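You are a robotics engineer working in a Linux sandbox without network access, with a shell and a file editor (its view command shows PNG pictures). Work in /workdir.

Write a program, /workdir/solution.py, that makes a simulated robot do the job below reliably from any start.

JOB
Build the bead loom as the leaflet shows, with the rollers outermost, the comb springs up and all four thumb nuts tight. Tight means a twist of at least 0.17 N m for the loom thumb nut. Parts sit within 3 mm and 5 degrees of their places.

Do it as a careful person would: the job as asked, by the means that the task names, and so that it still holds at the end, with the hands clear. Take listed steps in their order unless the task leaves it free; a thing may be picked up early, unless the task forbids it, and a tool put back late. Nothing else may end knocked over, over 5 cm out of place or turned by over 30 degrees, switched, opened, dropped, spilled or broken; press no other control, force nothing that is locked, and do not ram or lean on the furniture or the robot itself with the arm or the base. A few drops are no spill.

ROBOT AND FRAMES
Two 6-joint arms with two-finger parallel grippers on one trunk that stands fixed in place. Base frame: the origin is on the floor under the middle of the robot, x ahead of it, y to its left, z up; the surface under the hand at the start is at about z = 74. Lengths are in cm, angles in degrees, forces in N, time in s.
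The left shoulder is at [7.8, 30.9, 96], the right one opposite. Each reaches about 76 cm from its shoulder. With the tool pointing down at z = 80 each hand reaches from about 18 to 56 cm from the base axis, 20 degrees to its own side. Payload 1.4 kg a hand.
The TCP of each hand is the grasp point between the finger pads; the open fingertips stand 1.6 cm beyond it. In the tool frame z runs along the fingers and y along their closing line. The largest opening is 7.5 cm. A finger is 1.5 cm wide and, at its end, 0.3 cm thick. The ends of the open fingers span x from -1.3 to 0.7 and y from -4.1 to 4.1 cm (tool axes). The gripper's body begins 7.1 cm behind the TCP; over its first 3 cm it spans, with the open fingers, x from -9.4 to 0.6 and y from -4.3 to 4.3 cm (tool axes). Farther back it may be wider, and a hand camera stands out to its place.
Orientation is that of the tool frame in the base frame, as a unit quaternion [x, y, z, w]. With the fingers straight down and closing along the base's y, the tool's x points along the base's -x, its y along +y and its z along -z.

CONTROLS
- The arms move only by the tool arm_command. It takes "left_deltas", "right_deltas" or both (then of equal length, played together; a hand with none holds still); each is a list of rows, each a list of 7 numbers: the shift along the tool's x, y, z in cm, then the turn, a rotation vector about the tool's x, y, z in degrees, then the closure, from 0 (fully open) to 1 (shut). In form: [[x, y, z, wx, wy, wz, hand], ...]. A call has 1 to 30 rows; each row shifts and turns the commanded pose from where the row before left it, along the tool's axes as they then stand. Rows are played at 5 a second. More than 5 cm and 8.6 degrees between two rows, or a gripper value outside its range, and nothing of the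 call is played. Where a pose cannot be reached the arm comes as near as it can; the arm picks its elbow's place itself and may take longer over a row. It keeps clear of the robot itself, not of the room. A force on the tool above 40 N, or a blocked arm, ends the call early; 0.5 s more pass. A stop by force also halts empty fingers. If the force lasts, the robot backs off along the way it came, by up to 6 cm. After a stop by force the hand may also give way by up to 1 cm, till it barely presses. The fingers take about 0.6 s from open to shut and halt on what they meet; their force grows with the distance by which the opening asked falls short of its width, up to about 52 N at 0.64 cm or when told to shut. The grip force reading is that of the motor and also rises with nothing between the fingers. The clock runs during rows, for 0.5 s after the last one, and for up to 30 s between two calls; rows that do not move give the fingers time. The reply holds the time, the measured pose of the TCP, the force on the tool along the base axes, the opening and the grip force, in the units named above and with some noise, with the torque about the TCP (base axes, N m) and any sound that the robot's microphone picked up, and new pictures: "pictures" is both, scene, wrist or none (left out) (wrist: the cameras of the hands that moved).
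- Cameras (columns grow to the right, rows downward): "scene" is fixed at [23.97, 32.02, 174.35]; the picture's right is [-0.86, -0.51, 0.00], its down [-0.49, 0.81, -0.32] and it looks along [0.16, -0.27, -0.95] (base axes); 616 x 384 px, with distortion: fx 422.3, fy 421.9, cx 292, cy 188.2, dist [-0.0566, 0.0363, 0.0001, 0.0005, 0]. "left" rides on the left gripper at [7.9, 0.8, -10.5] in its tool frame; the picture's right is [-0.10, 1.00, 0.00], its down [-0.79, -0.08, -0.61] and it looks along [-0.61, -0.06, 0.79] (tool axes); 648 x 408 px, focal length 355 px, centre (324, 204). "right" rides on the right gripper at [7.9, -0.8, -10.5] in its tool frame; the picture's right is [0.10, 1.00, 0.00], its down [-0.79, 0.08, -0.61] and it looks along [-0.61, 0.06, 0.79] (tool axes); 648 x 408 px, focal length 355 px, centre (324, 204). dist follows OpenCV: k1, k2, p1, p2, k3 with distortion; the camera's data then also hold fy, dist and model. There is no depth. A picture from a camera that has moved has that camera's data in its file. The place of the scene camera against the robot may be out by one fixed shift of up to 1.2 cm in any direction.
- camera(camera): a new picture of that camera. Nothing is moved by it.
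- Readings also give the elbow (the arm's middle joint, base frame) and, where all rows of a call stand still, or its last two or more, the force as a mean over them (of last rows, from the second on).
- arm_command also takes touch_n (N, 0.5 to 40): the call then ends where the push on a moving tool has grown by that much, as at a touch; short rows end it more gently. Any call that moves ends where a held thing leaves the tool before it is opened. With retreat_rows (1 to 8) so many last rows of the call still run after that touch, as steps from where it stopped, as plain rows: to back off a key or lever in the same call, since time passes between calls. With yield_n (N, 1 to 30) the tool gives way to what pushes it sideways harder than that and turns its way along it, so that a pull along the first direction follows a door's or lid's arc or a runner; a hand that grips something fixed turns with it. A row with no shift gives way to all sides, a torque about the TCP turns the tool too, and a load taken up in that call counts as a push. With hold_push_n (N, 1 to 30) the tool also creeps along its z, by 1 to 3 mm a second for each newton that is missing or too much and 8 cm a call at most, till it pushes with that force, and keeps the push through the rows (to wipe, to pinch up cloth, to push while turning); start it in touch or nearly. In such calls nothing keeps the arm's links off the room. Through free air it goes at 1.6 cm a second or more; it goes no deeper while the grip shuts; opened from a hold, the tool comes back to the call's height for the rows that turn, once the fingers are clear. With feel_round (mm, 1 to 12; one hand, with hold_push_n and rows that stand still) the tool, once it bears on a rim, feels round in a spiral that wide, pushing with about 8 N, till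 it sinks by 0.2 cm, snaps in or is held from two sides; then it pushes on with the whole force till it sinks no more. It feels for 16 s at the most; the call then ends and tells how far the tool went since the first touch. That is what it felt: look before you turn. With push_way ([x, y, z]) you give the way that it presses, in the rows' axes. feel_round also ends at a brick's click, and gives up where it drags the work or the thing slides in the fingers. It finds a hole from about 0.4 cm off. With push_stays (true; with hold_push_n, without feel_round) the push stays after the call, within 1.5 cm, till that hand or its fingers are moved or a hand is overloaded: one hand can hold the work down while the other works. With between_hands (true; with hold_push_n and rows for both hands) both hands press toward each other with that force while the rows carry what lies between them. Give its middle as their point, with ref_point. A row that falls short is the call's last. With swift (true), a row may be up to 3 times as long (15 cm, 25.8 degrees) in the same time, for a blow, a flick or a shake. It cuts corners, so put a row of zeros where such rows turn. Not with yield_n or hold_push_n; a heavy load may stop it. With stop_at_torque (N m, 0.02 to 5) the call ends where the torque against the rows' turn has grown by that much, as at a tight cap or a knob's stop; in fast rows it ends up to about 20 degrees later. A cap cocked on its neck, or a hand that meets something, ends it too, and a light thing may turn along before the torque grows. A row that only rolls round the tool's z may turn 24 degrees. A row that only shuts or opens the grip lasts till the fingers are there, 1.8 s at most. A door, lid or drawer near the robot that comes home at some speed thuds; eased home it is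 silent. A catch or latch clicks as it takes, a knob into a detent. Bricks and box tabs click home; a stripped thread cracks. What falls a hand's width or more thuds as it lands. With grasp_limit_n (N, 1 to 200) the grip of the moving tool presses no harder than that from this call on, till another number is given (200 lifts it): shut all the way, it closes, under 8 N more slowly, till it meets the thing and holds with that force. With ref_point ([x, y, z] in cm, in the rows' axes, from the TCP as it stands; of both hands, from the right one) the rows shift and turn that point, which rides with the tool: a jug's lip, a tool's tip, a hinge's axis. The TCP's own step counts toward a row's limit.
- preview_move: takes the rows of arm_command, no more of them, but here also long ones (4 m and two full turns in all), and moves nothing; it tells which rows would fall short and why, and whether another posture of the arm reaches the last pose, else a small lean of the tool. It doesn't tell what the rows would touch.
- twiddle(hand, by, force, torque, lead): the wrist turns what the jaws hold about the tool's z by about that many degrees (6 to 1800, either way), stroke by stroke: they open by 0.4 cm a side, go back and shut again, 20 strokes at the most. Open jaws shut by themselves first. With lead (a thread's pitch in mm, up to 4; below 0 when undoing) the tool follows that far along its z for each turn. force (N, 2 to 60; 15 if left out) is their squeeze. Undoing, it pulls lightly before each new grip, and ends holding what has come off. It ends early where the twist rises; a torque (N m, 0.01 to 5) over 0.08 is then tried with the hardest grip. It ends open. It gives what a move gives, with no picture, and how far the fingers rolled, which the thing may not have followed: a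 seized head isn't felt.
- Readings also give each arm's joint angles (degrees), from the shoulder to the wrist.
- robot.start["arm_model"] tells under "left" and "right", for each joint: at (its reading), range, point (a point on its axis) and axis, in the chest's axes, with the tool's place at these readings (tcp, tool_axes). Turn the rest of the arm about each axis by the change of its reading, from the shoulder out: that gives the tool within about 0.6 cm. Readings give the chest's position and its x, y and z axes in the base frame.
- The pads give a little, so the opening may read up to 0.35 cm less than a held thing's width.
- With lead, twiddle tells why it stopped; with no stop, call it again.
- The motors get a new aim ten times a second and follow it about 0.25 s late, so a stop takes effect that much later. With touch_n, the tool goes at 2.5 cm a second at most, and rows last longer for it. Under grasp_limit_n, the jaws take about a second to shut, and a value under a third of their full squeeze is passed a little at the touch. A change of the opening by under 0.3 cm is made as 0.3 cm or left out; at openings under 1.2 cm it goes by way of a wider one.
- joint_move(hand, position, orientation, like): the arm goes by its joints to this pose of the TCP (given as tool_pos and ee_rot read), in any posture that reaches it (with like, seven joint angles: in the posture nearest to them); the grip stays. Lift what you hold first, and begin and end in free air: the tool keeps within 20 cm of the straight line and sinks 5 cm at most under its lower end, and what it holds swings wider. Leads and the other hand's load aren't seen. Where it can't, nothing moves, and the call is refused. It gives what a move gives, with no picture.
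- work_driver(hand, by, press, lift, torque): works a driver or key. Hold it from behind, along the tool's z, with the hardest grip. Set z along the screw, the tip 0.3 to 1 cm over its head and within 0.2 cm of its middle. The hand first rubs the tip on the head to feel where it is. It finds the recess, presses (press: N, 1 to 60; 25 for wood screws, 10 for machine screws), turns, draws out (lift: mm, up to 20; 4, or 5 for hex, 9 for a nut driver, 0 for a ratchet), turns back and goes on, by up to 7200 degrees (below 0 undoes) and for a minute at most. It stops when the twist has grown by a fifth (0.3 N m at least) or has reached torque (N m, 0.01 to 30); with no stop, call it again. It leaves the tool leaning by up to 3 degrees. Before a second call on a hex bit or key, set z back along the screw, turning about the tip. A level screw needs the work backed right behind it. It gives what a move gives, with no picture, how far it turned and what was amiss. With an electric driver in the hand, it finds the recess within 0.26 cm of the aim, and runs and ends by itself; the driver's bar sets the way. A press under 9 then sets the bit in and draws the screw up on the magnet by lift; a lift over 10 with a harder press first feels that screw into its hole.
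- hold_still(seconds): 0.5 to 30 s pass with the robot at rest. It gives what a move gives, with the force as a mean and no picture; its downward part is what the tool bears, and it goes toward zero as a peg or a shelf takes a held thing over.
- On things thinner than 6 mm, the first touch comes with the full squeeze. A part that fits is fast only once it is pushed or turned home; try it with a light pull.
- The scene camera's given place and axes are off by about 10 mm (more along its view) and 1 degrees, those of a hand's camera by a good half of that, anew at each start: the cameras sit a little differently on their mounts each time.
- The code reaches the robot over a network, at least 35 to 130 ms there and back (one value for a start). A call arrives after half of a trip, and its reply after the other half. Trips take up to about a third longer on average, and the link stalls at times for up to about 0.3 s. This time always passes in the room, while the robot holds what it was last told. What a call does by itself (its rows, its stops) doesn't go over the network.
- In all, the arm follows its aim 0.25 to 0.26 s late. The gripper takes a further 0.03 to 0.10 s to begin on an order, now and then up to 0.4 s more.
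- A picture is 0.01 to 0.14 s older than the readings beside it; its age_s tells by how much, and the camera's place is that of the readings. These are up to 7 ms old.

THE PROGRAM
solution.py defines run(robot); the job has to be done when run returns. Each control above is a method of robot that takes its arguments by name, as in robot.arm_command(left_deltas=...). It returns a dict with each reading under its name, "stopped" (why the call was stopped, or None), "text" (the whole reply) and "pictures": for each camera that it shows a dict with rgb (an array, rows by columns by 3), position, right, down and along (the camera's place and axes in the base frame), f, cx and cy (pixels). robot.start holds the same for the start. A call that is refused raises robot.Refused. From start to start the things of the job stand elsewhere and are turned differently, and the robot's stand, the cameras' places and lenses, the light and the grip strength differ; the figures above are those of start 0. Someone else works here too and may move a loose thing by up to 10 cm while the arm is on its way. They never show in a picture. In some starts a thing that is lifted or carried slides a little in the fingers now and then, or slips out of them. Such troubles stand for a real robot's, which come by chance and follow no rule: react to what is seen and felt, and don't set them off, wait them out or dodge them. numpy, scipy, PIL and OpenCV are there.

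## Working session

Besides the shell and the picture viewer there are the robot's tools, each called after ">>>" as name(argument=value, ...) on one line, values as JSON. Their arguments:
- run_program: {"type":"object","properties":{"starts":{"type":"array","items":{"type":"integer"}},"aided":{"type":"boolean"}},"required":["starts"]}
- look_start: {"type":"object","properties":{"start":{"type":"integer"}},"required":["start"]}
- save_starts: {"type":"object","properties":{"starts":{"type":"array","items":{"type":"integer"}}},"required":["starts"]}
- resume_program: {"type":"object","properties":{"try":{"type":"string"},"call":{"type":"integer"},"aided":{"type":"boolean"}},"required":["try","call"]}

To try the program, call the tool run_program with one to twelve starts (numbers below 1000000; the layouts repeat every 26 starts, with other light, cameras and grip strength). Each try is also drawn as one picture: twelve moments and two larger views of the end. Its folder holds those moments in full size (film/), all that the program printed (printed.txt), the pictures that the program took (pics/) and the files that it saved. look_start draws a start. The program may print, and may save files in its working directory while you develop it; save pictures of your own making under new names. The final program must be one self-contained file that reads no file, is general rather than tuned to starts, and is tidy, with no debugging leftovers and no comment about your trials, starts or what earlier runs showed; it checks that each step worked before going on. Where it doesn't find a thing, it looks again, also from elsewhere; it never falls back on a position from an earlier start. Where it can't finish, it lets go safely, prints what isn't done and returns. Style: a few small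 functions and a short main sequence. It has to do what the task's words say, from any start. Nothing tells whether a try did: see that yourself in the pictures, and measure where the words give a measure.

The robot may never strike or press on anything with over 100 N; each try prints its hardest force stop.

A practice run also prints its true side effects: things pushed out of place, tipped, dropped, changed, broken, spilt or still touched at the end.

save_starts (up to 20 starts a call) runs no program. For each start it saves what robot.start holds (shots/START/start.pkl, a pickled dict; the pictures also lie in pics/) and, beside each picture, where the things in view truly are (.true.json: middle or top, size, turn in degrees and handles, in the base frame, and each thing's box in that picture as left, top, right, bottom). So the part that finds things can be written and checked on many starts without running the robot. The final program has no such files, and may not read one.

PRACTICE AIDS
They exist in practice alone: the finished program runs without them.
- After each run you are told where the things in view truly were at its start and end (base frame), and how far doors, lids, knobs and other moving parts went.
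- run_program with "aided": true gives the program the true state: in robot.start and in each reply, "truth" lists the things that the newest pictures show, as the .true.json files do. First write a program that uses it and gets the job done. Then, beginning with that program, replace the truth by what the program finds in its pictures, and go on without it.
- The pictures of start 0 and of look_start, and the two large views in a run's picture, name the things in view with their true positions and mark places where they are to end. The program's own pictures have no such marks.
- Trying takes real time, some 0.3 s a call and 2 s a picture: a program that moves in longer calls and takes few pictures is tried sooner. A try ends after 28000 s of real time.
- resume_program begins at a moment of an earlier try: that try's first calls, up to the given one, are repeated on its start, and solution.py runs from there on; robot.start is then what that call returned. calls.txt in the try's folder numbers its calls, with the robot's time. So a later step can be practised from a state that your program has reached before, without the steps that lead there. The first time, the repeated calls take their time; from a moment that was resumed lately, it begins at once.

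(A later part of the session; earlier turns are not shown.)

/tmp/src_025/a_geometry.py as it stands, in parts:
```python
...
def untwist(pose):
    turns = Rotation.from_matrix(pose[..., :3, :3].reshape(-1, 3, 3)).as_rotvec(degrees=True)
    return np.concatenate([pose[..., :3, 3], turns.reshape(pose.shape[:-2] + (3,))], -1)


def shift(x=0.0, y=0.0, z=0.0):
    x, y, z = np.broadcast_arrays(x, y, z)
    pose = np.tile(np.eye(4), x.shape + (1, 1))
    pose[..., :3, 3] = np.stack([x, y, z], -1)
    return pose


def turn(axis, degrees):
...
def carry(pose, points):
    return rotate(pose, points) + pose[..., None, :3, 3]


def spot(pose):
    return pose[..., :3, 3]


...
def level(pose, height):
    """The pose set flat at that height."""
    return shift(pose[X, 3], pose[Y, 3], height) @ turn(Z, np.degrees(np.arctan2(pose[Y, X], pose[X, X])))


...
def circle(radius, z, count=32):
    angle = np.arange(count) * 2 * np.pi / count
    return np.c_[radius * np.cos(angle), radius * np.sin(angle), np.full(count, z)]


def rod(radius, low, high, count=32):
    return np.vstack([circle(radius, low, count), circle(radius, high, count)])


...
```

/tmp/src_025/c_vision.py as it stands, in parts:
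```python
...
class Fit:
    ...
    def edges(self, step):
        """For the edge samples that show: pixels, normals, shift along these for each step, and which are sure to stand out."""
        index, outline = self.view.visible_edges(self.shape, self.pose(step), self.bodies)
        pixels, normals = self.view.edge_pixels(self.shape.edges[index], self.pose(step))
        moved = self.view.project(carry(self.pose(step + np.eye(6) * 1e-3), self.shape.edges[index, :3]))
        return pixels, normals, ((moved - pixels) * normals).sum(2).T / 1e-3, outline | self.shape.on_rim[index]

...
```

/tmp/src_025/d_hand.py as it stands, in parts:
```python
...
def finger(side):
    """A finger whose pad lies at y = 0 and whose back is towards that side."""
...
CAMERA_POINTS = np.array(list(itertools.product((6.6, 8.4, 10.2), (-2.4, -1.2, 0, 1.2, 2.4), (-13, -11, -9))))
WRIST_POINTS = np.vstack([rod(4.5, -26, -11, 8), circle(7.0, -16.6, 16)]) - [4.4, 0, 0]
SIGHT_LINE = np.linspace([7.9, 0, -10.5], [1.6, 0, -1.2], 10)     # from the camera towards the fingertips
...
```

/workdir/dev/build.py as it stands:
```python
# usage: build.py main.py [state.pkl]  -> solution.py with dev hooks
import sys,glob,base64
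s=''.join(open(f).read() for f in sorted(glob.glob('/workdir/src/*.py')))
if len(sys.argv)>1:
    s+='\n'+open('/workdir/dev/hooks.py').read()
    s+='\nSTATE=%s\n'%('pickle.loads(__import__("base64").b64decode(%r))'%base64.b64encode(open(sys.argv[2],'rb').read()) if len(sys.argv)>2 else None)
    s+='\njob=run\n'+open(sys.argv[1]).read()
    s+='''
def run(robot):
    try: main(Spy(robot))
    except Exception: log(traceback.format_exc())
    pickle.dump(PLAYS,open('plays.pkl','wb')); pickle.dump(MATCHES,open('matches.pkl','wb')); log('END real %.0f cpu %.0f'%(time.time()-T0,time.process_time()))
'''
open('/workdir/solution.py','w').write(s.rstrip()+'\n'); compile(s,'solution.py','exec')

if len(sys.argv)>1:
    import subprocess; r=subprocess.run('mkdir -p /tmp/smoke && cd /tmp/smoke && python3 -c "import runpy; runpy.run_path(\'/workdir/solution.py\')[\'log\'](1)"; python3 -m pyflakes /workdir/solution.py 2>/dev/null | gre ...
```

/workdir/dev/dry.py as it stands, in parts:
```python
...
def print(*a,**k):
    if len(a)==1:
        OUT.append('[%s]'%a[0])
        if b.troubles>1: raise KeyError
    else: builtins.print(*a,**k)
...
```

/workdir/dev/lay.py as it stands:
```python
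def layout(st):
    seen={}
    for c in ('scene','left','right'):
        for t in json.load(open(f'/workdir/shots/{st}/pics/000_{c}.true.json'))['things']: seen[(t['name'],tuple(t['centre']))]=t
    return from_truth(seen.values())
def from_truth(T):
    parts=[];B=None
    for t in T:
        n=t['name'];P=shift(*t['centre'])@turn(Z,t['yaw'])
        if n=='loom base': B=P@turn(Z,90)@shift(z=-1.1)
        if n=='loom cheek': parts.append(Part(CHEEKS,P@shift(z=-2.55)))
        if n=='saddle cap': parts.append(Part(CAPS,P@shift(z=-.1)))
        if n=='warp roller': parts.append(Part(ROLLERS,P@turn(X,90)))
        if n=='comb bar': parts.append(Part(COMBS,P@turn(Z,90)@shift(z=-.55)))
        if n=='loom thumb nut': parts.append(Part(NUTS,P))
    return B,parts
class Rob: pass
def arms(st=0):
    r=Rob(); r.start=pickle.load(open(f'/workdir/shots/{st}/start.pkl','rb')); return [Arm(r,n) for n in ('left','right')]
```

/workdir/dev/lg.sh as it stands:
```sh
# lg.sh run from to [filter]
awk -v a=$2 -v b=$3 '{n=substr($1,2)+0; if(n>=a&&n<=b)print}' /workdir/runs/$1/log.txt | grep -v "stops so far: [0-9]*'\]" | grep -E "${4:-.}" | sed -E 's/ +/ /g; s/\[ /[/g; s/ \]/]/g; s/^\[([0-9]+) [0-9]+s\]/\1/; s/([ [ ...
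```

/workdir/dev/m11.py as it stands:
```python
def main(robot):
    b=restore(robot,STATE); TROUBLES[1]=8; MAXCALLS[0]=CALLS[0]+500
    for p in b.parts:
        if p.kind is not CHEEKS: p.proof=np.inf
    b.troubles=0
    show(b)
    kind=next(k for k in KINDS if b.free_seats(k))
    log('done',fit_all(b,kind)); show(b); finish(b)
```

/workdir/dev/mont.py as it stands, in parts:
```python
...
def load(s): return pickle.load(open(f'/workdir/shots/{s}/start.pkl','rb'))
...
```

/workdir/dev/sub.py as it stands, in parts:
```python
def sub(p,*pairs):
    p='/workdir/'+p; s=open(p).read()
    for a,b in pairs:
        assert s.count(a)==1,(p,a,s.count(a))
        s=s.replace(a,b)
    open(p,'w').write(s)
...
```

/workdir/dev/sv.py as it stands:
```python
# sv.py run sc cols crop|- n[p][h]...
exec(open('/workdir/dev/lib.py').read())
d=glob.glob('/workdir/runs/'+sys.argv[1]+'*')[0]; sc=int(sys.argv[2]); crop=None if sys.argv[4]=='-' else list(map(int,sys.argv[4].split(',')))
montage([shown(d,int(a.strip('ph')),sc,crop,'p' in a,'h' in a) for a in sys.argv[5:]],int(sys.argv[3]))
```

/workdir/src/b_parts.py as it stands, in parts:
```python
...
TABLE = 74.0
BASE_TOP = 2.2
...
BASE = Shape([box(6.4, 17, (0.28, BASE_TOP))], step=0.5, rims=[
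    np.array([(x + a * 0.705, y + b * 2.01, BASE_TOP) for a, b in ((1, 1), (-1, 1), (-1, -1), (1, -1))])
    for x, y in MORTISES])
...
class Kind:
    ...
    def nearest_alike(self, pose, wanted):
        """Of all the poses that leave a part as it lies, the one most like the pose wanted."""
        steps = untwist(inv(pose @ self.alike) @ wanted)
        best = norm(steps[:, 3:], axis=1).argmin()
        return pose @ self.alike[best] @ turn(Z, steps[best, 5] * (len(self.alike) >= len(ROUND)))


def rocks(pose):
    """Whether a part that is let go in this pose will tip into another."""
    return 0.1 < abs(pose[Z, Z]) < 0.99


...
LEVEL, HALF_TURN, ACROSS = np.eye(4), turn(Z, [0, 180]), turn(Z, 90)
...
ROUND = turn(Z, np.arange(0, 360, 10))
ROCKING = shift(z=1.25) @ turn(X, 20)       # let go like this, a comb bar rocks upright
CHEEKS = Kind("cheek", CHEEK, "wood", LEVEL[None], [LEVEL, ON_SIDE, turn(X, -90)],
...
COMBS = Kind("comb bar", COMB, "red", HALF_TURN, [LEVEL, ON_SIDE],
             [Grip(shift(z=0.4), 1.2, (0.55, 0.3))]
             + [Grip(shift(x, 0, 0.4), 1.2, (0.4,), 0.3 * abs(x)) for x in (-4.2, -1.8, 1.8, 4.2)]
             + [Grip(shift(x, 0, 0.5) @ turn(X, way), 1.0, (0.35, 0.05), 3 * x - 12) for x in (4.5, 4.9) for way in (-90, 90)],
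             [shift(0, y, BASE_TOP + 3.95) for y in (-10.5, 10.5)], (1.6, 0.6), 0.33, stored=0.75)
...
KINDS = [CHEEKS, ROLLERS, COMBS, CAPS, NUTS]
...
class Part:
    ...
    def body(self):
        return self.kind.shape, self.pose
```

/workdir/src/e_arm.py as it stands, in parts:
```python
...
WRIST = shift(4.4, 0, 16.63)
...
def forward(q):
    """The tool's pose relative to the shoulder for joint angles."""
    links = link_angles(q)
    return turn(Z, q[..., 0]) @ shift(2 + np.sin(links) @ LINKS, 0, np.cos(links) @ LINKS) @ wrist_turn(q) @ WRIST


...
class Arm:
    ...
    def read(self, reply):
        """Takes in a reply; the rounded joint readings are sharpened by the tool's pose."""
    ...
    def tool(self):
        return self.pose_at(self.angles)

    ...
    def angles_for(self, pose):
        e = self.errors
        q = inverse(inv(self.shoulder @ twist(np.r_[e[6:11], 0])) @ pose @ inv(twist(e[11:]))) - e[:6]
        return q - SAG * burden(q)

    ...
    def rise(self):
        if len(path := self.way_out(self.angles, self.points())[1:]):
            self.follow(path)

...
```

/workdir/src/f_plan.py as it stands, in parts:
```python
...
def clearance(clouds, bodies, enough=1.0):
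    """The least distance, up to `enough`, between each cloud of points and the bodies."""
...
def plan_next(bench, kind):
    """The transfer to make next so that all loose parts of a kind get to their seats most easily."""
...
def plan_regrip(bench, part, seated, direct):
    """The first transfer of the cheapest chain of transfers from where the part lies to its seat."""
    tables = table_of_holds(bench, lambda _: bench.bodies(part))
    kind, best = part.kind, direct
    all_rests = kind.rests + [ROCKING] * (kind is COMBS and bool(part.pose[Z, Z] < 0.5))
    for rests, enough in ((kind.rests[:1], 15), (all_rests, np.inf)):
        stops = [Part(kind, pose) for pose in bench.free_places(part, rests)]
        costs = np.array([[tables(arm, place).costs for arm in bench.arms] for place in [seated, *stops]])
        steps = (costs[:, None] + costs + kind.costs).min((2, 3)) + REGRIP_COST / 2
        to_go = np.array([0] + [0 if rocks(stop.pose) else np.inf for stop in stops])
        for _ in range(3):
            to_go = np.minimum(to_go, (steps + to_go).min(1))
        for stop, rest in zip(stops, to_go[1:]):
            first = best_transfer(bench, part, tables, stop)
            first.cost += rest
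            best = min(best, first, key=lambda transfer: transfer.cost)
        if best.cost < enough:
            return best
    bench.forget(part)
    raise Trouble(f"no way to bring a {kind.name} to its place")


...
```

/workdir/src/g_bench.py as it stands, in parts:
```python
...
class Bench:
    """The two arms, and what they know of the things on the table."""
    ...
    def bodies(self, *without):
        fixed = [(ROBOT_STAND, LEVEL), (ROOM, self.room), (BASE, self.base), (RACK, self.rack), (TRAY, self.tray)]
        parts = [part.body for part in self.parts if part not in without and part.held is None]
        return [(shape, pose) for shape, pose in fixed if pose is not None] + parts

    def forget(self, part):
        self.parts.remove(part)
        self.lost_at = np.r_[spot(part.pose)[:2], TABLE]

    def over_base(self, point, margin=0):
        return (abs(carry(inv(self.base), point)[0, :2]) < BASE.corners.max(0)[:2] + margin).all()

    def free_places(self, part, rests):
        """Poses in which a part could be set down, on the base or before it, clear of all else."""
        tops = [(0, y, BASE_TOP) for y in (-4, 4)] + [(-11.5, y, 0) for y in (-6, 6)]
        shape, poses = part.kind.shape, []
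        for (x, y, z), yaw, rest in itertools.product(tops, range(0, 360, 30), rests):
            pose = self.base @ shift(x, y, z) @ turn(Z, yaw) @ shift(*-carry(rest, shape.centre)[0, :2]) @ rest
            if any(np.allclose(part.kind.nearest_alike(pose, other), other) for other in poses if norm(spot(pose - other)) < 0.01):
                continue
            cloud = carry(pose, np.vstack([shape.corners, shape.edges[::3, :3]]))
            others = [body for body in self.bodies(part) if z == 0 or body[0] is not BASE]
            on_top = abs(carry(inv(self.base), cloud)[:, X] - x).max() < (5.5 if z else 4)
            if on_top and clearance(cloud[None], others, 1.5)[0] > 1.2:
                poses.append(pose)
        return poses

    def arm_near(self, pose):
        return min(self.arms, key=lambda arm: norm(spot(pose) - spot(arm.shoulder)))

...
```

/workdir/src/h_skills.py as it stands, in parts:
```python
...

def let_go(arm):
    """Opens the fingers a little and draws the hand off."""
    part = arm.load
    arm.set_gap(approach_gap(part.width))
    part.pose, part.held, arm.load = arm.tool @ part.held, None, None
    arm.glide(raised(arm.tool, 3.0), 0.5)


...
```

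```bash
cd /workdir; cat /tmp/dryall.txt | cut -c1-200 | head -60; W=170 bash dev/lg.sh 026_start73 368 900 'PRINT|plan |TROUBLE|CHECK|SET_DOWN|patch|done|Error' | head -120
```

```text
0 | l1 l3 E l0(5.9) E l2(1.8) | l1(3.1) r0 | r0 COMr(2.6) l1 | CAPl(9.1) l1 E r0(5.3) skew20 l3(5.9) r2(3.6) |  THUr(2.9) l1 <l 8/210> r0(2.1) <r 24/135> r2 <r 4/210> 47s 408
1 | CHEl(2.6) r0 l2(1.0) l1 l3 | r0 r1(4.0) | r0 COMr(3.8) l1 | l1 E r0(3.7) l2(5.6) l3(1.5) |  r0 <r 8/210> r2 <r 0/210> THUr(6.2) l1 <l 4/210> 47s 399
2 | CHEl(2.6) r0 l2(1.3) l1 l3 | r0 r1(2.0) | r0 r1(2.1) | l1(1.2) l3 r0(1.4) r2 |  l1(2.2) <l 0/210> r0 <r 0/210> r2 <r 0/210> 31s 353
3 | l0 l1 l2 l3 | l1(1.2) r0 | COMr(3.2) l1 r0 | l1 l3 CAPr(6.6) l0 l2 |  THUr(8.6) l1 <l 0/210> r0 <r 4/210> r2 <l 0/210> 48s 405
4 | CHEl(4.4) r0(1.9) l1 l3 E l2(4.1) | r0 ROLr(2.6) l1 | COMr(2.9) l1 r0 | E l1(3.9) E r0(7.5) skew20 l2(9.1) E CAPr(9.2) l3 |  r0(3.4) <r 28/120> r2 <r 4/210> THUr(7.1) l1(1.8) <l 24/150> 51s 457
5 | l1 l0 E l2 l3 | l1 r0 | r0 COMr(2.9) l1 | l1 l3 r0(8.4) l2 |  r0 <r 4/210> r2 <l 0/210> THUr(5.6) l1 <l 0/210> 33s 377
6 | CHEl(2.6) r0 l2(1.0) l1 l3 | r0 r1(4.0) | COMr(3.1) l1 r0 | r0(1.1) skew40 r2(8.9) l1(4.0) l3(2.6) |  l1 <l 4/210> r0(2.1) <r 8/210> r2 <r 0/210> 29s 374
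7 | l1 l3 CHEl(2.7) r0 l2(1.0) | tight l1(3.9) r0 | COMr(3.8) l1 r0 | l1 l3(6.5) r0(2.1) l2(2.1) |  r0 <r 8/210> r2 <r 0/210> THUr(3.9) l1 <l 4/210> 35s 402
8 | l0(1.7) l1 l2 l3 | r1(2.3) r0 | r0 r1(3.0) | r0(1.1) l1 r2 l3 |  r0 <r 0/210> r2 <r 0/210> THUr(2.7) l1 <l 0/210> 29s 357
9 | l1 l3 CHEl(4.3) E r0(1.8) l2(1.0) | r0 l1(3.1) | COMr(2.6) l1 r0 | l1(3.2) E l3(5.3) E r0(5.3) skew40 l2(11.4) |  THUr(7.9) l1 <l 8/210> r0(4.3) <r 24/135> r2(1.8) <r 4/210> 36s 411
10 | l1 l3 E l0(2.3) l2 | l1 r0 | r0(1.8) COMr(3.8) l1 | E l1(3.2) E l0(5.4) skew20 CAPr(11.3) l3 E l2(4.8) |  r0(3.9) <l 32/120> r2 <l 8/210> THUr(10.5) l1 <l 8/210> 33s 412
11 | l1 l3 CHEl(4.3) E r0(1.8) l2(1.0) | l1(3.1) r0 | r0 COMr(3.8) l1 | l1(1.7) r0(5.9) l2(4.0) E CAPl(7.4) l3 |  l1 <l 8/210> r0(3.3) <r 24/135> r2 <r 4/210> 45s 412
12 | CHEl(2.6) r0 l2(1.0) l1 l3 | l1(3.0) r0 | r0 COMr(2.6) l1 | l1(1.0) l3(2.2) r0(2.5) r2(3.9) |  r0 <r 8/210> r2 <r 0/210> THUr(4.2) l1 <l 4/210> 26s 394
13 | l1 l3 E l0(2.2) l2 | tight l1(1.9) r0(2.7) | r0 COMr(2.6) l1 | l1(1.0) l3(3.8) E r0(5.1) l2(1.0) |  r0(1.2) <r 20/150> r2 <r 4/210> THUr(5.1) l1 <l 0/210> 35s 378
14 | l1 l3 CHEl(4.3) E r0(1.8) l2(1.1) | ROLr(3.5) l1 r0(1.5) | r0 COMr(2.6) l1 | skew20 r0(9.0) E l1(4.0) skew40 l2(9.0) E CAPl(8.6) l3 |  l1 <l 8/210> r0(2.1) <r 24/135> r2(3.8) <r 4/210> 51s 430
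15 | l1 l0(2.1) l3 l2 | r0 l1 | r0 COMr(3.5) l1 | l1 skew40 r0(9.1) E l3(3.8) l2(4.8) |  THUr(2.6) l1 <l 0/210> r0(1.6) <r 20/150> r2 <r 4/210> 42s 379
16 | l1 l0 l2 l3 | l1 r0 | COMr(3.5) l1 r0 | l1 l3 r0(3.8) r2(2.0) |  l1(2.0) <l 0/210> r0(2.1) <l 12/210> r2 <l 0/210> 33s 353
17 | l1 l0 E l2 l3 | r0(1.1) l1 | r0(1.9) COMr(2.9) l1 | E l1(3.6) E l0(3.1) E r2(5.5) l3(3.8) |  l1(2.2) <l 0/210> r0(3.8) <l 16/180> r2(1.5) <l 0/210> 28s 362
18 | l1 l3 CHEl(4.3) E r0(1.8) l2(1.0) | l1(3.1) r0 | COMr(3.1) l1 r0(1.2) | E l1(5.1) E r0(6.1) E CAPl(8.7) l3 skew20 l2(7.1) |  r0(4.3) <r 24/135> r2 <r 4/210> THUr(6.7) l1 <l 8/210> 39s 444
19 | l1 l3 E l0(2.5) l2 | l1 r0 | r0(2.3) skew40 COMr(11.5) l1 | l1 E l0(5.4) skew20 CAPr(11.0) l3 E l2(4.3) |  r0(3.9) <l 32/120> r2 <l 8/210> THUr(6.6) l1 <l 8/210> 32s 411
20 | l1 l0(1.8) l2 l3 | r0 l1(1.2) | r0 COMr(3.9) l1 | l1 l0(4.6) l3 E r2(7.3) |  r0 <r 8/210> THUr(2.8) l1 <l 0/210> r2 <r 0/210> 34s 376
21 | l1 l3 l0(1.8) l2 | r0 tight l1(3.5) | r0 COMr(3.9) l1 | l1 l3 E r0(3.3) r2(1.4) |  l1 <l 0/210> r0 <r 8/210> r2 <r 0/210> 24s 362
22 | l1 l3 E l0(5.7) l2 | r0 ROLr(3.3) l1 | r0 COMr(2.6) l1 | skew20 E l0(12.6) r2(1.8) l1(4.8) l3(3.3) |  r0(2.1) <r 24/135> r2 <r 4/210> THUr(6.4) l1 <l 8/210> 46s 406
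23 | CHEl(4.3) E r0(1.8) l1 l2 l3 | l1(3.0) r0 | r0 COMr(3.1) l1 | E l1(4.0) skew20 l3(7.2) E l0(7.4) r2(8.5) |  THUr(6.6) l1 <l 8/210> r0(3.8) <r 24/135> r2(3.5) <r 4/210> 37s 411
24 | CHEl(2.7) r0 l1 l2(3.6) l3 | r0 r1(3.6) | tight r0(2.3) COMr(4.2) l1 | r0 E l1(4.4) E l2(8.1) E l3(5.3) |  THUr(7.7) l1(1.2) <l 16/165> r0(2.3) <r 16/165> r2 <r 0/210> 37s 411
25 | l1 l3 E l0(2.3) l2 | l1 r0 | COMr(3.4) l1 r0(1.9) | E l1(3.4) l0(6.7) E l2(4.5) skew20 CAPr(9.2) l3 |  l1 <l 8/210> r0(8.6) <l 32/120> r2(1.6) <l 8/210> 45s 380
368 plan comb bar right seat None cost 42.9 w 1.0 pick [48.09 -36.11 76.09] [.03 -.26 -.97] put z [.22 -.13 -.97]
380 CHECKPOINT taken real 656 cpu 5
380 SET_DOWN
392 plan comb bar left seat None cost 34.9 w 1.0 pick [35.24 4.43 78.28] [.11 -.07 -.99] put z [.12 -.93 -.34]
414 CHECKPOINT taken real 722 cpu 8
414 SET_DOWN
429 v8 patch COMB 2205 n0 e0.00 c0.00 [. . . . . .]
429 v8 patch COMB 2205 n0 e0.00 c0.00 [. . . . . .]
429 v8 patch COMB 2205 n88 e0.84 c1.00 [40.35 .84 76.79 90.07 -2.19 -2.23]
431 v9 patch COMB 3208 n14 e0.29 c0.44 [43.39 .54 74.6 89.94 -3.94 -3.95]
431 v9 patch COMB 3208 n0 e0.00 c0.00 [. . . . . .]
431 v9 patch COMB 3208 n97 e0.86 c1.00 [40.34 .86 76.8 89.88 -2.43 -2.52]
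431 plan comb bar left seat None cost 34.7 w 1.0 pick [35.22 .64 78.35] [.13 -.01 -.99] put z [.12 -.93 -.34]
450 CHECKPOINT taken real 794 cpu 15
450 SET_DOWN
466 v14 patch COMB 2249 n0 e0.00 c0.00 [. . . . . .]
466 v14 patch COMB 2249 n0 e0.00 c0.00 [. . . . . .]
466 v14 patch COMB 2249 n87 e0.83 c1.00 [39.97 1.19 76.8 90.11 -1.7 -1.74]
468 v15 patch COMB 3166 n0 e0.00 c0.00 [. . . . . .]
468 v15 patch COMB 3166 n0 e0.00 c0.00 [. . . . . .]
468 v15 patch COMB 3166 n98 e0.74 c1.00 [39.99 1.13 76.81 89.93 -2.03 -2.08]
468 v15 patch COMB 3166 n0 e0.00 c0.00 [. . . . . .]
468 v15 patch COMB 3166 n89 e0.47 c0.98 [40.64 .41 75.4 -.49 -4.46 -1.86]
468 v15 patch COMB 3166 n125 e0.83 c1.00 [40.02 1.09 76.72 85.05 -1.78 -1.96]
468 plan comb bar left seat None cost 35.4 w 1.0 pick [34.91 .94 78.3] [.13 -.09 -.99] put z [.12 -.93 -.34]
480 CHECKPOINT taken real 861 cpu 24
480 SET_DOWN
495 v20 patch COMB 2222 n0 e0.00 c0.00 [. . . . . .]
495 v20 patch COMB 2222 n0 e0.00 c0.00 [. . . . . .]
495 v20 patch COMB 2222 n86 e0.90 c1.00 [40.21 .32 76.79 90.08 2.03 1.99]
497 v21 patch COMB 3943 n0 e0.00 c0.00 [. . . . . .]
497 v21 patch COMB 3943 n0 e0.00 c0.00 [. . . . . .]
497 v21 patch COMB 3943 n95 e0.81 c1.00 [40.21 .3 76.79 90.11 2.04 1.97]
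497 plan comb bar left seat None cost 35.3 w 1.0 pick [35.14 -.43 78.33] [.13 .01 -.99] put z [.12 -.93 -.34]
512 CHECKPOINT taken real 927 cpu 31
512 SET_DOWN
528 v26 patch COMB 2231 n0 e0.00 c0.00 [. . . . . .]
528 v26 patch COMB 2231 n0 e0.00 c0.00 [. . . . . .]
528 v26 patch COMB 2231 n87 e0.82 c1.00 [40.26 1.27 76.79 90.05 -2.64 -2.63]
530 v27 patch COMB 3193 n0 e0.00 c0.00 [. . . . . .]
530 v27 patch COMB 3193 n0 e0.00 c0.00 [. . . . . .]
530 v27 patch COMB 3193 n95 e0.82 c1.00 [40.28 1.27 76.79 89.92 -2.81 -2.84]
530 plan comb bar left seat None cost 34.7 w 1.0 pick [35.15 1.09 78.33] [.13 -.01 -.99] put z [.12 -.93 -.34]
540 CHECKPOINT taken real 985 cpu 38
540 SET_DOWN
556 v32 patch COMB 2191 n0 e0.00 c0.00 [. . . . . .]
556 v32 patch COMB 2191 n0 e0.00 c0.00 [. . . . . .]
556 v32 patch COMB 2191 n92 e0.86 c1.00 [39.99 .57 76.79 90.07 -1.14 -1.19]
559 v33 patch COMB 3925 n0 e0.00 c0.00 [. . . . . .]
559 v33 patch COMB 3925 n0 e0.00 c0.00 [. . . . . .]
559 v33 patch COMB 3925 n95 e0.93 c1.00 [39.94 .54 76.78 90.14 -1.14 -1.29]
559 plan comb bar left seat None cost 34.8 w 1.0 pick [34.83 .17 78.32] [.13 -. -.99] put z [.12 -.93 -.34]
571 CHECKPOINT taken real 1044 cpu 44
571 SET_DOWN
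587 v38 patch COMB 2213 n0 e0.00 c0.00 [. . . . . .]
587 v38 patch COMB 2213 n0 e0.00 c0.00 [. . . . . .]
587 v38 patch COMB 2213 n89 e0.83 c1.00 [39.74 .94 76.8 90.09 -2.07 -2.09]
590 v39 patch COMB 3179 n0 e0.00 c0.00 [. . . . . .]
590 v39 patch COMB 3179 n0 e0.00 c0.00 [. . . . . .]
590 v39 patch COMB 3179 n90 e0.98 c0.99 [39.87 1.04 76.8 89.92 -2.07 -2.13]
590 plan comb bar left seat None cost 34.7 w 1.0 pick [34.75 .78 78.34] [.13 -.01 -.99] put z [.12 -.93 -.34]
604 CHECKPOINT taken real 1108 cpu 51
604 SET_DOWN
619 v44 patch COMB 2209 n0 e0.00 c0.00 [. . . . . .]
619 v44 patch COMB 2209 n0 e0.00 c0.00 [. . . . . .]
619 v44 patch COMB 2209 n92 e0.90 c1.00 [40.02 .85 76.79 89.97 -3.28 -3.32]
621 v45 patch COMB 3469 n0 e0.00 c0.00 [. . . . . .]
621 v45 patch COMB 3469 n0 e0.00 c0.00 [. . . . . .]
621 v45 patch COMB 3469 n83 e0.87 c1.00 [40.05 .87 76.79 90.02 -3.23 -3.22]
621 plan comb bar left seat None cost 34.7 w 1.0 pick [34.93 .74 78.32] [.13 -.01 -.99] put z [.12 -.93 -.34]
634 CHECKPOINT taken real 1167 cpu 58
634 SET_DOWN
649 v50 patch COMB 2217 n0 e0.00 c0.00 [. . . . . .]
649 v50 patch COMB 2217 n0 e0.00 c0.00 [. . . . . .]
649 v50 patch COMB 2217 n86 e0.84 c1.00 [39.91 1.37 76.79 90.04 -2.41 -2.43]
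651 v51 patch COMB 3860 n0 e0.00 c0.00 [. . . . . .]
651 v51 patch COMB 3860 n0 e0.00 c0.00 [. . . . . .]
651 v51 patch COMB 3860 n91 e0.90 c1.00 [39.92 1.39 76.78 90.1 -2.37 -2.47]
651 plan comb bar left seat None cost 34.8 w 1.0 pick [34.8 1.17 78.32] [.13 -. -.99] put z [.12 -.93 -.34]
663 CHECKPOINT taken real 1224 cpu 64
663 SET_DOWN
679 v56 patch COMB 2188 n0 e0.00 c0.00 [. . . . . .]
679 v56 patch COMB 2188 n0 e0.00 c0.00 [. . . . . .]
679 v56 patch COMB 2188 n92 e0.78 c1.00 [40.26 .48 76.79 90.03 -2.41 -2.44]
681 v57 patch COMB 3412 n0 e0.00 c0.00 [. . . . . .]
681 v57 patch COMB 3412 n0 e0.00 c0.00 [. . . . . .]
681 v57 patch COMB 3412 n82 e0.78 c1.00 [40.34 .56 76.8 90.08 -2.24 -2.25]
681 plan comb bar left seat None cost 34.7 w 1.0 pick [35.22 .31 78.34] [.13 -. -.99] put z [.12 -.93 -.34]
694 CHECKPOINT taken real 1291 cpu 72
694 SET_DOWN
710 v62 patch COMB 2193 n0 e0.00 c0.00 [. . . . . .]
710 v62 patch COMB 2193 n0 e0.00 c0.00 [. . . . . .]
710 v62 patch COMB 2193 n91 e0.84 c1.00 [40.07 .97 76.8 90.04 -1.96 -1.96]
712 v63 patch COMB 3965 n0 e0.00 c0.00 [. . . . . .]
712 v63 patch COMB 3965 n0 e0.00 c0.00 [. . . . . .]
712 v63 patch COMB 3965 n100 e0.83 c1.00 [39.99 .89 76.77 90.12 -1.99 -1.96]
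712 plan comb bar left seat None cost 34.8 w 1.0 pick [34.87 .61 78.31] [.13 -. -.99] put z [.12 -.93 -.34]
725 CHECKPOINT taken real 1366 cpu 79
725 SET_DOWN
741 v68 patch COMB 2182 n0 e0.00 c0.00 [. . . . . .]
741 v68 patch COMB 2182 n0 e0.00 c0.00 [. . . . . .]
741 v68 patch COMB 2182 n93 e0.82 c1.00 [40.56 .56 76.8 90.12 -.03 -.06]
743 v69 patch COMB 3142 n0 e0.00 c0.00 [. . . . . .]
743 v69 patch COMB 3142 n109 e0.55 c0.66 [41.62 .9 75.36 -.08 -.01 .32]
743 v69 patch COMB 3142 n90 e0.99 c0.99 [40.66 .59 76.81 89.92 .08 -.]
743 plan comb bar left seat None cost 34.7 w 1.0 pick [35.56 .09 78.35] [.13 -. -.99] put z [.12 -.93 -.34]
757 CHECKPOINT taken real 1455 cpu 86
757 SET_DOWN
773 v74 patch COMB 2151 n0 e0.00 c0.00 [. . . . . .]
773 v74 patch COMB 2151 n0 e0.00 c0.00 [. . . . . .]
773 v74 patch COMB 2151 n92 e0.89 c1.00 [40.35 .63 76.79 89.92 -5.04 -5.16]
775 v75 patch COMB 3172 n0 e0.00 c0.00 [. . . . . .]
775 v75 patch COMB 3172 n0 e0.00 c0.00 [. . . . . .]
775 v75 patch COMB 3172 n96 e0.89 c1.00 [40.32 .6 76.8 89.83 -5.2 -5.32]
775 plan comb bar left seat None cost 34.7 w 1.0 pick [35.2 .7 78.34] [.13 -.02 -.99] put z [.12 -.93 -.34]
788 CHECKPOINT taken real 1518 cpu 93
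788 SET_DOWN
804 v80 patch COMB 2163 n0 e0.00 c0.00 [. . . . . .]
804 v80 patch COMB 2163 n0 e0.00 c0.00 [. . . . . .]
804 v80 patch COMB 2163 n92 e0.82 c1.00 [39.94 .66 76.79 90.02 -2.48 -2.51]
```

```bash
cd /workdir && W=190 bash dev/lg.sh 026_start73 392 431 | tail -40; python3 dev/sv.py 026_start73 1 2 - 6 7 8p 9p
```

```text
392 PLAN_NEXT
392 PLAN_REGRIP
392 plan comb bar left seat None cost 34.9 w 1.0 pick [35.24 4.43 78.28] [.11 -.07 -.99] put z [.12 -.93 -.34]
392 TAKE
397 v4 COMB n120 e0.97 c1.00 at [39.63 1.82 76.74] d [-.26 -.43 .01] [-.07 .02 -.38]
399 v5 COMB n114 e0.96 c1.00 at [39.66 1.78 76.76] d [.03 -.04 .02] [-.1 -.02 -.19]
405 settle in 6 miss [.18 .16 -.35 .23 .27 -.35]
410 settle in 4 miss [.02 .02 -.24 .35 .95 -.52]
414 v6 COMB n40 e0.90 c1.00 at [39.21 2.04 79.24] d [-. -.01 .02] [.01 -.02 .15]
414 taken F [.5 .5 .1] gap .85 lag [.02 -.4 -.25 -.61 .44 .35]
414 CHECKPOINT taken real 722 cpu 8
414 SET_DOWN
416 v7 COMB n40 e0.95 c0.98 at [39.65 1.74 79.42] d [-. -. -.01] [-.01 .04 -.02]
419 TEXT arm_command None ['the left wrist leant on something, up to 5 N']
420 TEXT arm_command None ['the left wrist leant on something, up to 6 N']
421 TEXT arm_command None ['the left wrist leant on something, up to 7 N']
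421 settle in 4 miss [-.09 .15 -1.38 1.52 4.02 .21]
421 LOWER off [.63 -.34 1.38] [-1.52 -4.02 -.21]
421 sink h 1.38 xy [.63 -.34] [-1.52 -4.02 -.21] F [-.7 -.1 3.3]
422 TEXT arm_command None ['the left wrist leant on something, up to 5 N']
422 sink h 1.28 xy [.79 -.45] [-1.75 -4.79 -.28] F [-.2 .9 2.]
423 TEXT arm_command None ['the left wrist leant on something, up to 5 N']
423 bear h 1.25 xy [.77 -.48] [-1.72 -4.69 -.26] F [. 1.4 2.3]
423 LET_GO
429 v8 patch COMB 2205 n0 e0.00 c0.00 [. . . . . .]
429 v8 patch COMB 2205 n0 e0.00 c0.00 [. . . . . .]
429 v8 patch COMB 2205 n88 e0.84 c1.00 [40.35 .84 76.79 90.07 -2.19 -2.23]
431 v9 patch COMB 3208 n14 e0.29 c0.44 [43.39 .54 74.6 89.94 -3.94 -3.95]
431 v9 patch COMB 3208 n0 e0.00 c0.00 [. . . . . .]
431 v9 patch COMB 3208 n97 e0.86 c1.00 [40.34 .86 76.8 89.88 -2.43 -2.52]
431 PLAN_NEXT
431 PLAN_REGRIP
431 plan comb bar left seat None cost 34.7 w 1.0 pick [35.22 .64 78.35] [.13 -.01 -.99] put z [.12 -.93 -.34]
431 TAKE
```

View /workdir/view/a.png

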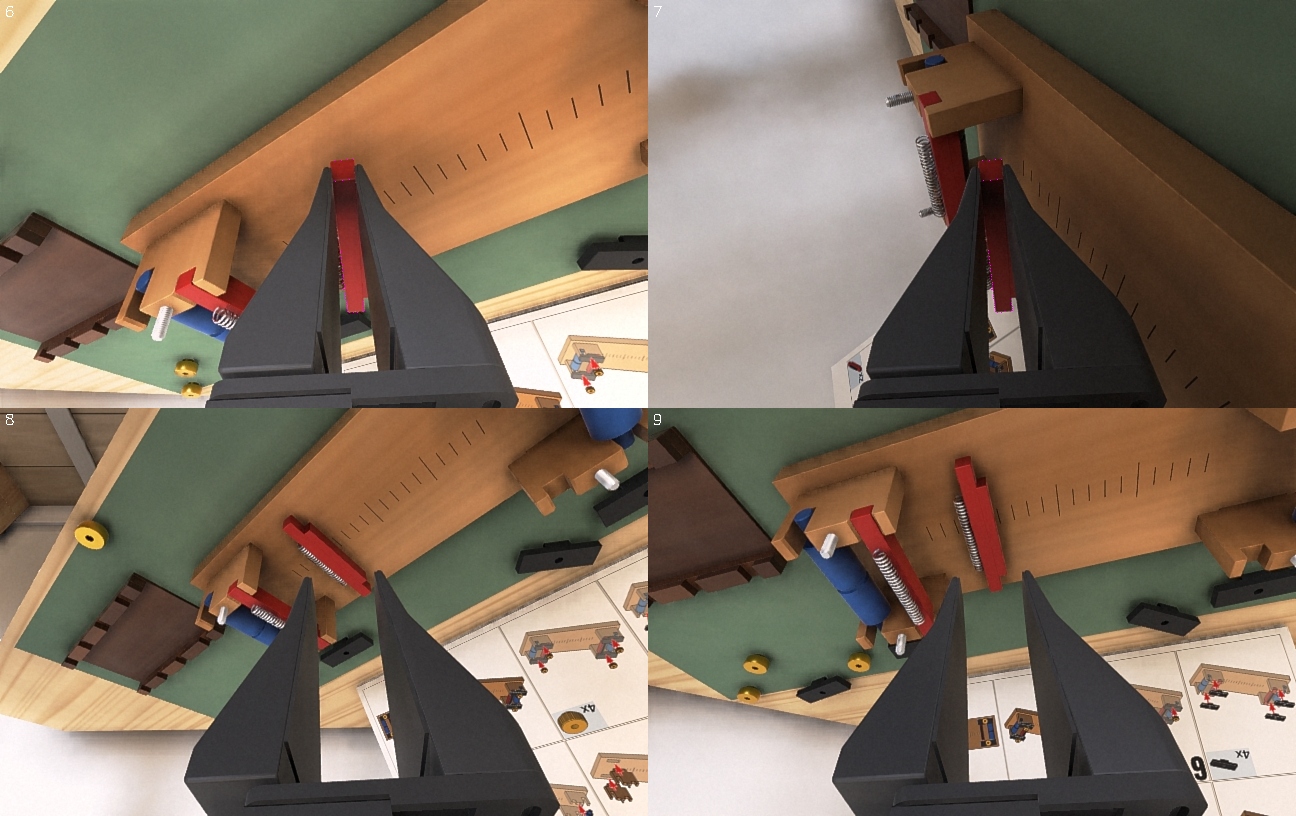

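```bash
cd /workdir && ls runs/026_start73/film; python3 - <<'E'
import pickle,numpy as np,glob
np.set_printoptions(precision=2,suppress=True,linewidth=200)
exec(''.join(open(f).read() for f in sorted(glob.glob('/workdir/src/*.py'))))
P=pickle.load(open('runs/026_start73/plays.pkl','rb'))
S=pickle.load(open('runs/026_start73/state0414.pkl','rb'))
print(untwist(S['fixed']['base']))
for p in P:
    if 415<=p[0]<=424:
        T=shift(6,30,96)@forward(p[5]); print(p[0],p[8],p[5],spot(T),spot(T@inv(WRIST)),p[6], p[9].get('left_elbow'))
E
```

```text
00_0s.png
01_46s.png
02_92s.png
03_162s.png
04_252s.png
05_394s.png
06_618s.png
07_767s.png
08_947s.png
09_1168s.png
10_1442s.png
11_1754s.png
[39.76  5.71 74.    0.    0.   -0.69]
415 follow [-17.2   42.19 136.5  -51.02 -58.76  52.59] [34.67  4.34 81.12] [36.71 20.5  86.68] 815.1 [24.81, 24.21, 115.61]
416 rest [-17.    42.12 136.52 -50.99 -58.81  52.57] [34.75  4.44 81.16] [36.74 20.6  86.71] 816.1 [24.81, 24.21, 115.61]
417 follow [-16.8   44.96 136.07 -54.6  -59.19  52.61] [34.88  4.49 80.25] [36.79 20.7  85.68] 818.2 [25.81, 23.99, 114.71]
418 sink [-16.89  45.37 136.1  -55.88 -59.11  52.82] [34.94  4.42 80.21] [36.79 20.65 85.59] 819.6 [25.9, 23.99, 114.48]
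419 sink [-16.92  45.65 136.09 -56.92 -59.11  52.79] [35.02  4.37 80.21] [36.81 20.63 85.56] 821.0 [25.99, 23.92, 114.39]
420 sink [-17.02  46.1  136.03 -58.49 -59.1   52.8 ] [35.14  4.27 80.22] [36.85 20.55 85.5 ] 822.5 [26.1, 23.81, 114.31]
421 sink [-16.97  46.8  135.96 -59.93 -59.11  52.78] [35.25  4.28 80.07] [36.87 20.58 85.3 ] 823.9 [26.31, 23.8, 114.11]
422 sink [-16.94  47.6  135.61 -61.21 -59.08  52.79] [35.45  4.24 79.89] [36.98 20.56 85.08] 825.3 [26.58, 23.69, 113.8]
423 bear [-17.12  47.61 135.62 -61.2  -59.01  52.79] [35.37  4.15 79.87] [36.95 20.47 85.07] 826.5 [26.58, 23.69, 113.8]
424 set_gap [-16.99  47.4  135.56 -61.19 -59.07  52.72] [35.5   4.19 80.01] [37.03 20.52 85.2 ] 828.1 [26.51, 23.7, 113.91]
```

View /workdir/runs/026_start73/film.png

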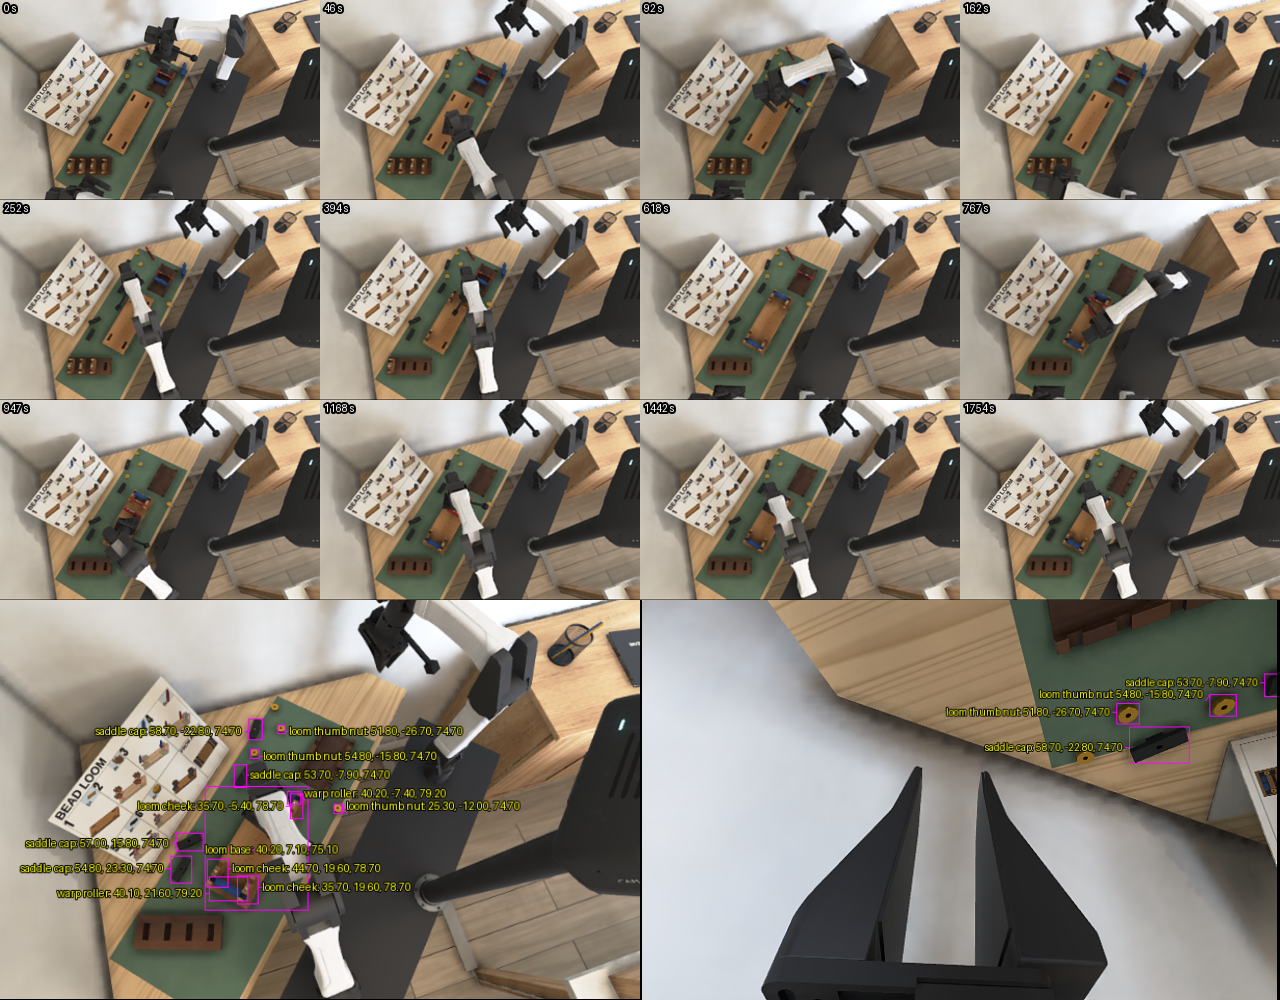

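```bash
cd /workdir && cat dev/odd.py && python3 - <<'E'
exec(open('dev/sub.py').read())
sub('src/d_hand.py',("WRIST_POINTS = np.vstack([rod(4.5, -26, -11, 8), circle(7.0, -16.6, 16)]) - [4.4, 0, 0]",
"WRIST_POINTS = np.vstack([circle(4.5, z, 12) for z in np.arange(-26, -10, 2.5)] + [circle(7.0, -16.6, 16)]) - [4.4, 0, 0]"))
sub('src/b_parts.py',("ROCKING = shift(z=1.25) @ turn(X, 20)       # let go like this, a comb bar rocks upright",
"ROCKING = shift(z=0.77) @ turn(X, 20)       # let go on its edge like this, a comb bar rocks upright"))
s=open('src/g_bench.py').read()
a=s.index("    def free_places(self"); b=s.index("    def arm_near")
s=s[:a]+'''    def is_clear(self, part, pose):
        """Whether a part set down in that pose would touch nothing but what it stands on."""
        cloud = carry(pose, np.vstack([part.kind.shape.corners, part.kind.shape.edges[::3, :3]]))
        others = [body for body in self.bodies(part) if body[0] is not BASE or not self.over_base(spot(pose))]
        return clearance(cloud[None], others, 1.5)[0] > 1.2

    def free_places(self, part, rests):
        """Poses in which a part could be set down, on the base or before it."""
        tops = [(0, y, BASE_TOP) for y in (-4, 4)] + [(-11.5, y, 0) for y in (-6, 6)]
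        shape, poses = part.kind.shape, []
        for (x, y, z), yaw, rest in itertools.product(tops, range(0, 360, 30), rests):
            pose = self.base @ shift(x, y, z) @ turn(Z, yaw) @ shift(*-carry(rest, shape.centre)[0, :2]) @ rest
            known = any(np.allclose(part.kind.nearest_alike(pose, other), other) for other in poses if norm(spot(pose - other)) < 0.01)
            on_top = abs(carry(inv(self.base) @ pose, shape.corners)[:, X] - x).max() < (5.5 if z else 4)
            if on_top and not known and self.is_clear(part, pose):
                poses.append(pose)
        return poses

    def rocking_places(self, comb):
        """Poses for righting a comb bar: on its edge, with one end over the side of the base to leave room for a finger."""
        poses = [self.base @ shift(x, y, BASE_TOP) @ way @ ROCKING for x in (-3.7, 3.7) for y in (-5, 0, 5) for way in HALF_TURN]
        return [pose for pose in poses if self.is_clear(comb, pose)]

'''+s[b:]
open('src/g_bench.py','w').write(s)
sub('src/f_plan.py',('''    all_rests = kind.rests + [ROCKING] * (kind is COMBS and bool(part.pose[Z, Z] < 0.5))
    for rests, enough in ((kind.rests[:1], 15), (all_rests, np.inf)):
        stops = [Part(kind, pose) for pose in bench.free_places(part, rests)]
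''','''    righting = bench.rocking_places(part) if kind is COMBS and part.pose[Z, Z] < 0.5 else []
    for rests, enough in ((kind.rests[:1], 15), (kind.rests, np.inf)):
        stops = [Part(kind, pose) for pose in bench.free_places(part, rests) + righting]
'''))
sub('src/h_skills.py',('''    let_go(arm)
    arm.rise()
    if rocks(pose):
        bench.forget(part)
''','''    let_go(arm)
    if rocks(pose):
        arm.setbacks.append(arm.tool)
        bench.forget(part)
    arm.rise()
'''))
E
cat > /tmp/t1.py <<'E'
import pickle,numpy as np,glob,time,os
os.chdir('/tmp/smoke')
exec(''.join(open(f).read() for f in sorted(glob.glob('/workdir/src/*.py'))))
np.set_printoptions(precision=2,suppress=True,linewidth=200)
class R:
    start=pickle.load(open('/workdir/shots/0/start.pkl','rb'))
def restore(S):
    b=Bench(R); vars(b).update(S['fixed']); b.parts=[Part(KINDS[k],**v) for k,v in S['parts']]
    for a,v,l in zip(b.arms,S['arms'],S['loads']): vars(a).update(v); a.load=None if l is None else b.parts[l]
    b.working={a.name:a for a in b.arms}.get(S['working']); return b
E
cat > /tmp/t2.py <<'E'
exec(open('/tmp/t1.py').read())
b=restore(pickle.load(open('/workdir/runs/025_start73/state0368.pkl','rb')))
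for i in range(4):
    t0=time.time(); t=plan_next(b,COMBS); tool=t.goal@inv(t.held)
    print(t.arm.name,t.seat,'%.1f'%t.cost,t.width,'pick',spot(t.pick),t.pick[:3,2],'goal',untwist(inv(b.base)@t.goal),'tool',spot(tool),tool[:3,2],tool[:3,0],t.arm.angles_for(tool),'%.0fs'%(time.time()-t0))
    t.part.pose=level(t.goal,TABLE+BASE_TOP+0.6) if rocks(t.goal) else t.goal
    if t.seat is not None: break
E
python3 /tmp/t2.py
```

```text
# chains for parts in odd rests
exec(open('/workdir/dev/lib.py').read()); exec(open('/workdir/dev/lay.py').read())
rng=np.random.default_rng(int(sys.argv[1]))
for kind,rest in [(COMBS,1)]*4+[(NUTS,1),(NUTS,2)]*2+[(CAPS,1),(CAPS,2),(CHEEKS,1)]:
    st=rng.integers(26); r=Rob(); r.start=pickle.load(open('/workdir/shots/%d/start.pkl'%st,'rb')); b=Bench(r); b.base,_=layout(st); b.base=b.room=b.base@HALF_TURN[int(b.base[X,X]<0)]
    b.tray=b.base@shift(-5,-31.75); b.rack=b.base@shift(0,29)@turn(Z,90)
    free=rng.integers(len(kind.seats))
    b.parts=[Part(k,b.base@s,i) for k in KINDS[:KINDS.index(kind)+1] for i,s in enumerate(k.seats) if k is not kind or i!=free]
    while 1:
        p=shift(rng.uniform(26,62),rng.uniform(-45,45),TABLE)@turn(Z,rng.uniform(0,360))@kind.rests[rest]
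        if b.on_table(spot(p)[None]) and clearance(carry(p,kind.shape.corners)[None],b.bodies(),2.)[0]>1: break
    part=Part(kind,p); b.parts.append(part); out=[]; t0=time.time()
    for i in range(5):
        try: t=plan_next(b,kind)
        except Trouble as e: out.append(str(e)); break
        put=t.goal@inv(t.held); ln=lambda T:angle_between(T[:3,Z],np.array([0,0,-1]))
        out.append('%s w%.1f lean %.0f/%.0f up%s c%.0f'%(t.arm.name[0],t.width,ln(t.pick),ln(put),t.goal[Z,:3].round(1),t.cost))
        if t.seat is not None: break
        part.pose=t.goal
        if .1<abs(t.goal[Z,Z])<.99: out.append('q%s'%t.arm.angles_for(put).round()); part.pose=level(t.goal,t.goal[Z,3]-.65)
    print(st,kind.name,rest,spot(p)[:2].round(),'%.0fs'%(time.time()-t0),*out,sep=' | ',flush=True)
right None 37.4 1.0 pick [ 48.13 -36.51  75.84] [-0. -0. -1.] goal [  3.7    5.     2.97   0.    31.26 177.27] tool [48.41  9.61 77.87] [ 0.01  0.94 -0.34] [-1.    0.01 -0.  ] [ 29.02  74.49  65.19 -13.64  54.97 -57.98] 5s
left 1 0.2 1.2 pick [43.52 10.67 78.25] [ 0. -0. -1.] goal [   0.     10.5     6.15    0.      0.   -180.  ] tool [39.89 16.21 81.6 ] [ 0. -0. -1.] [-1.    0.01 -0.  ] [-17.84  36.52  94.63  47.68  -1.47  17.35] 0s
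```

```bash
cd /workdir && sed -i 's/CALLS\[0\]+500/CALLS[0]+200/' dev/m11.py && python3 dev/build.py dev/m11.py runs/025_start73/state0368.pkl; (nohup python3 dev/odd.py 1 > /tmp/odd1.txt 2>&1 &)
```

```text
(no output)
```

>>> resume_program(try="025_start73", call=368)

```text
start 73: the program ran to its end; ended at 895 s after 88 calls; force stops 0; side effects: none; picture: runs/027_start73/film.png
truly, at the start (base frame, cm): loom base middle [40.2, 7.1, 75.1], turned -90.0 degrees; loom cheek middle [39.0, 33.2, 78.5], turned -62.0 degrees; saddle cap middle [54.8, 23.3, 74.7], turned -88.0 degrees; loom cheek middle [43.8, 35.8, 78.5], turned 118.0 degrees; saddle cap middle [57.0, 15.8, 74.7], turned -126.0 degrees; loom cheek middle [48.7, 38.3, 78.5], turned -62.0 degrees; saddle cap middle [58.7, -22.8, 74.7], turned -76.0 degrees; loom cheek middle [53.6, 40.9, 78.5], turned -62.0 degrees; saddle cap middle [53.7, -7.9, 74.7], turned -90.0 degrees; warp roller middle [26.9, -35.5, 75.2], turned 17.0 degrees; comb bar middle [35.2, -26.9, 75.9], turned -90.0 degrees; warp roller middle [35.2, -22.1, 75.9], turned -90.0 degrees; comb bar middle [50.1, -36.0, 75.2], turned 56.0 degrees; loom thumb nut middle [51.8, -26.7, 74.7], turned 66.0 degrees; loom thumb nut middle [25.3, -12.0, 74.7], turned -154.0 degrees; loom thumb nut middle [54.8, -15.8, 74.7], turned -144.0 degrees
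truly, at the end (base frame, cm): loom base middle [40.2, 6.1, 75.1], turned -90.0 degrees; loom cheek middle [44.6, -6.4, 78.7], turned -90.0 degrees; saddle cap middle [54.8, 23.3, 74.7], turned -88.0 degrees; loom cheek middle [44.7, 18.6, 78.7], turned 90.0 degrees; saddle cap middle [57.0, 15.8, 74.7], turned -126.0 degrees; loom cheek middle [35.6, -6.4, 78.7], turned -90.0 degrees; saddle cap middle [58.7, -22.8, 74.7], turned -76.0 degrees; loom cheek middle [35.7, 18.6, 78.7], turned 90.0 degrees; saddle cap middle [53.7, -7.9, 74.7], turned -90.0 degrees; warp roller middle [40.1, -8.4, 79.2], turned 90.0 degrees; comb bar middle [40.0, -4.4, 80.8], turned -90.0 degrees; warp roller middle [40.2, 20.6, 79.2], turned -90.0 degrees; comb bar middle [40.2, 16.6, 80.8], turned 90.0 degrees; loom thumb nut middle [51.8, -26.7, 74.7], turned 66.0 degrees; loom thumb nut middle [25.3, -12.0, 74.7], turned -154.0 degrees; loom thumb nut middle [54.8, -15.8, 74.7], turned -144.0 degrees
```

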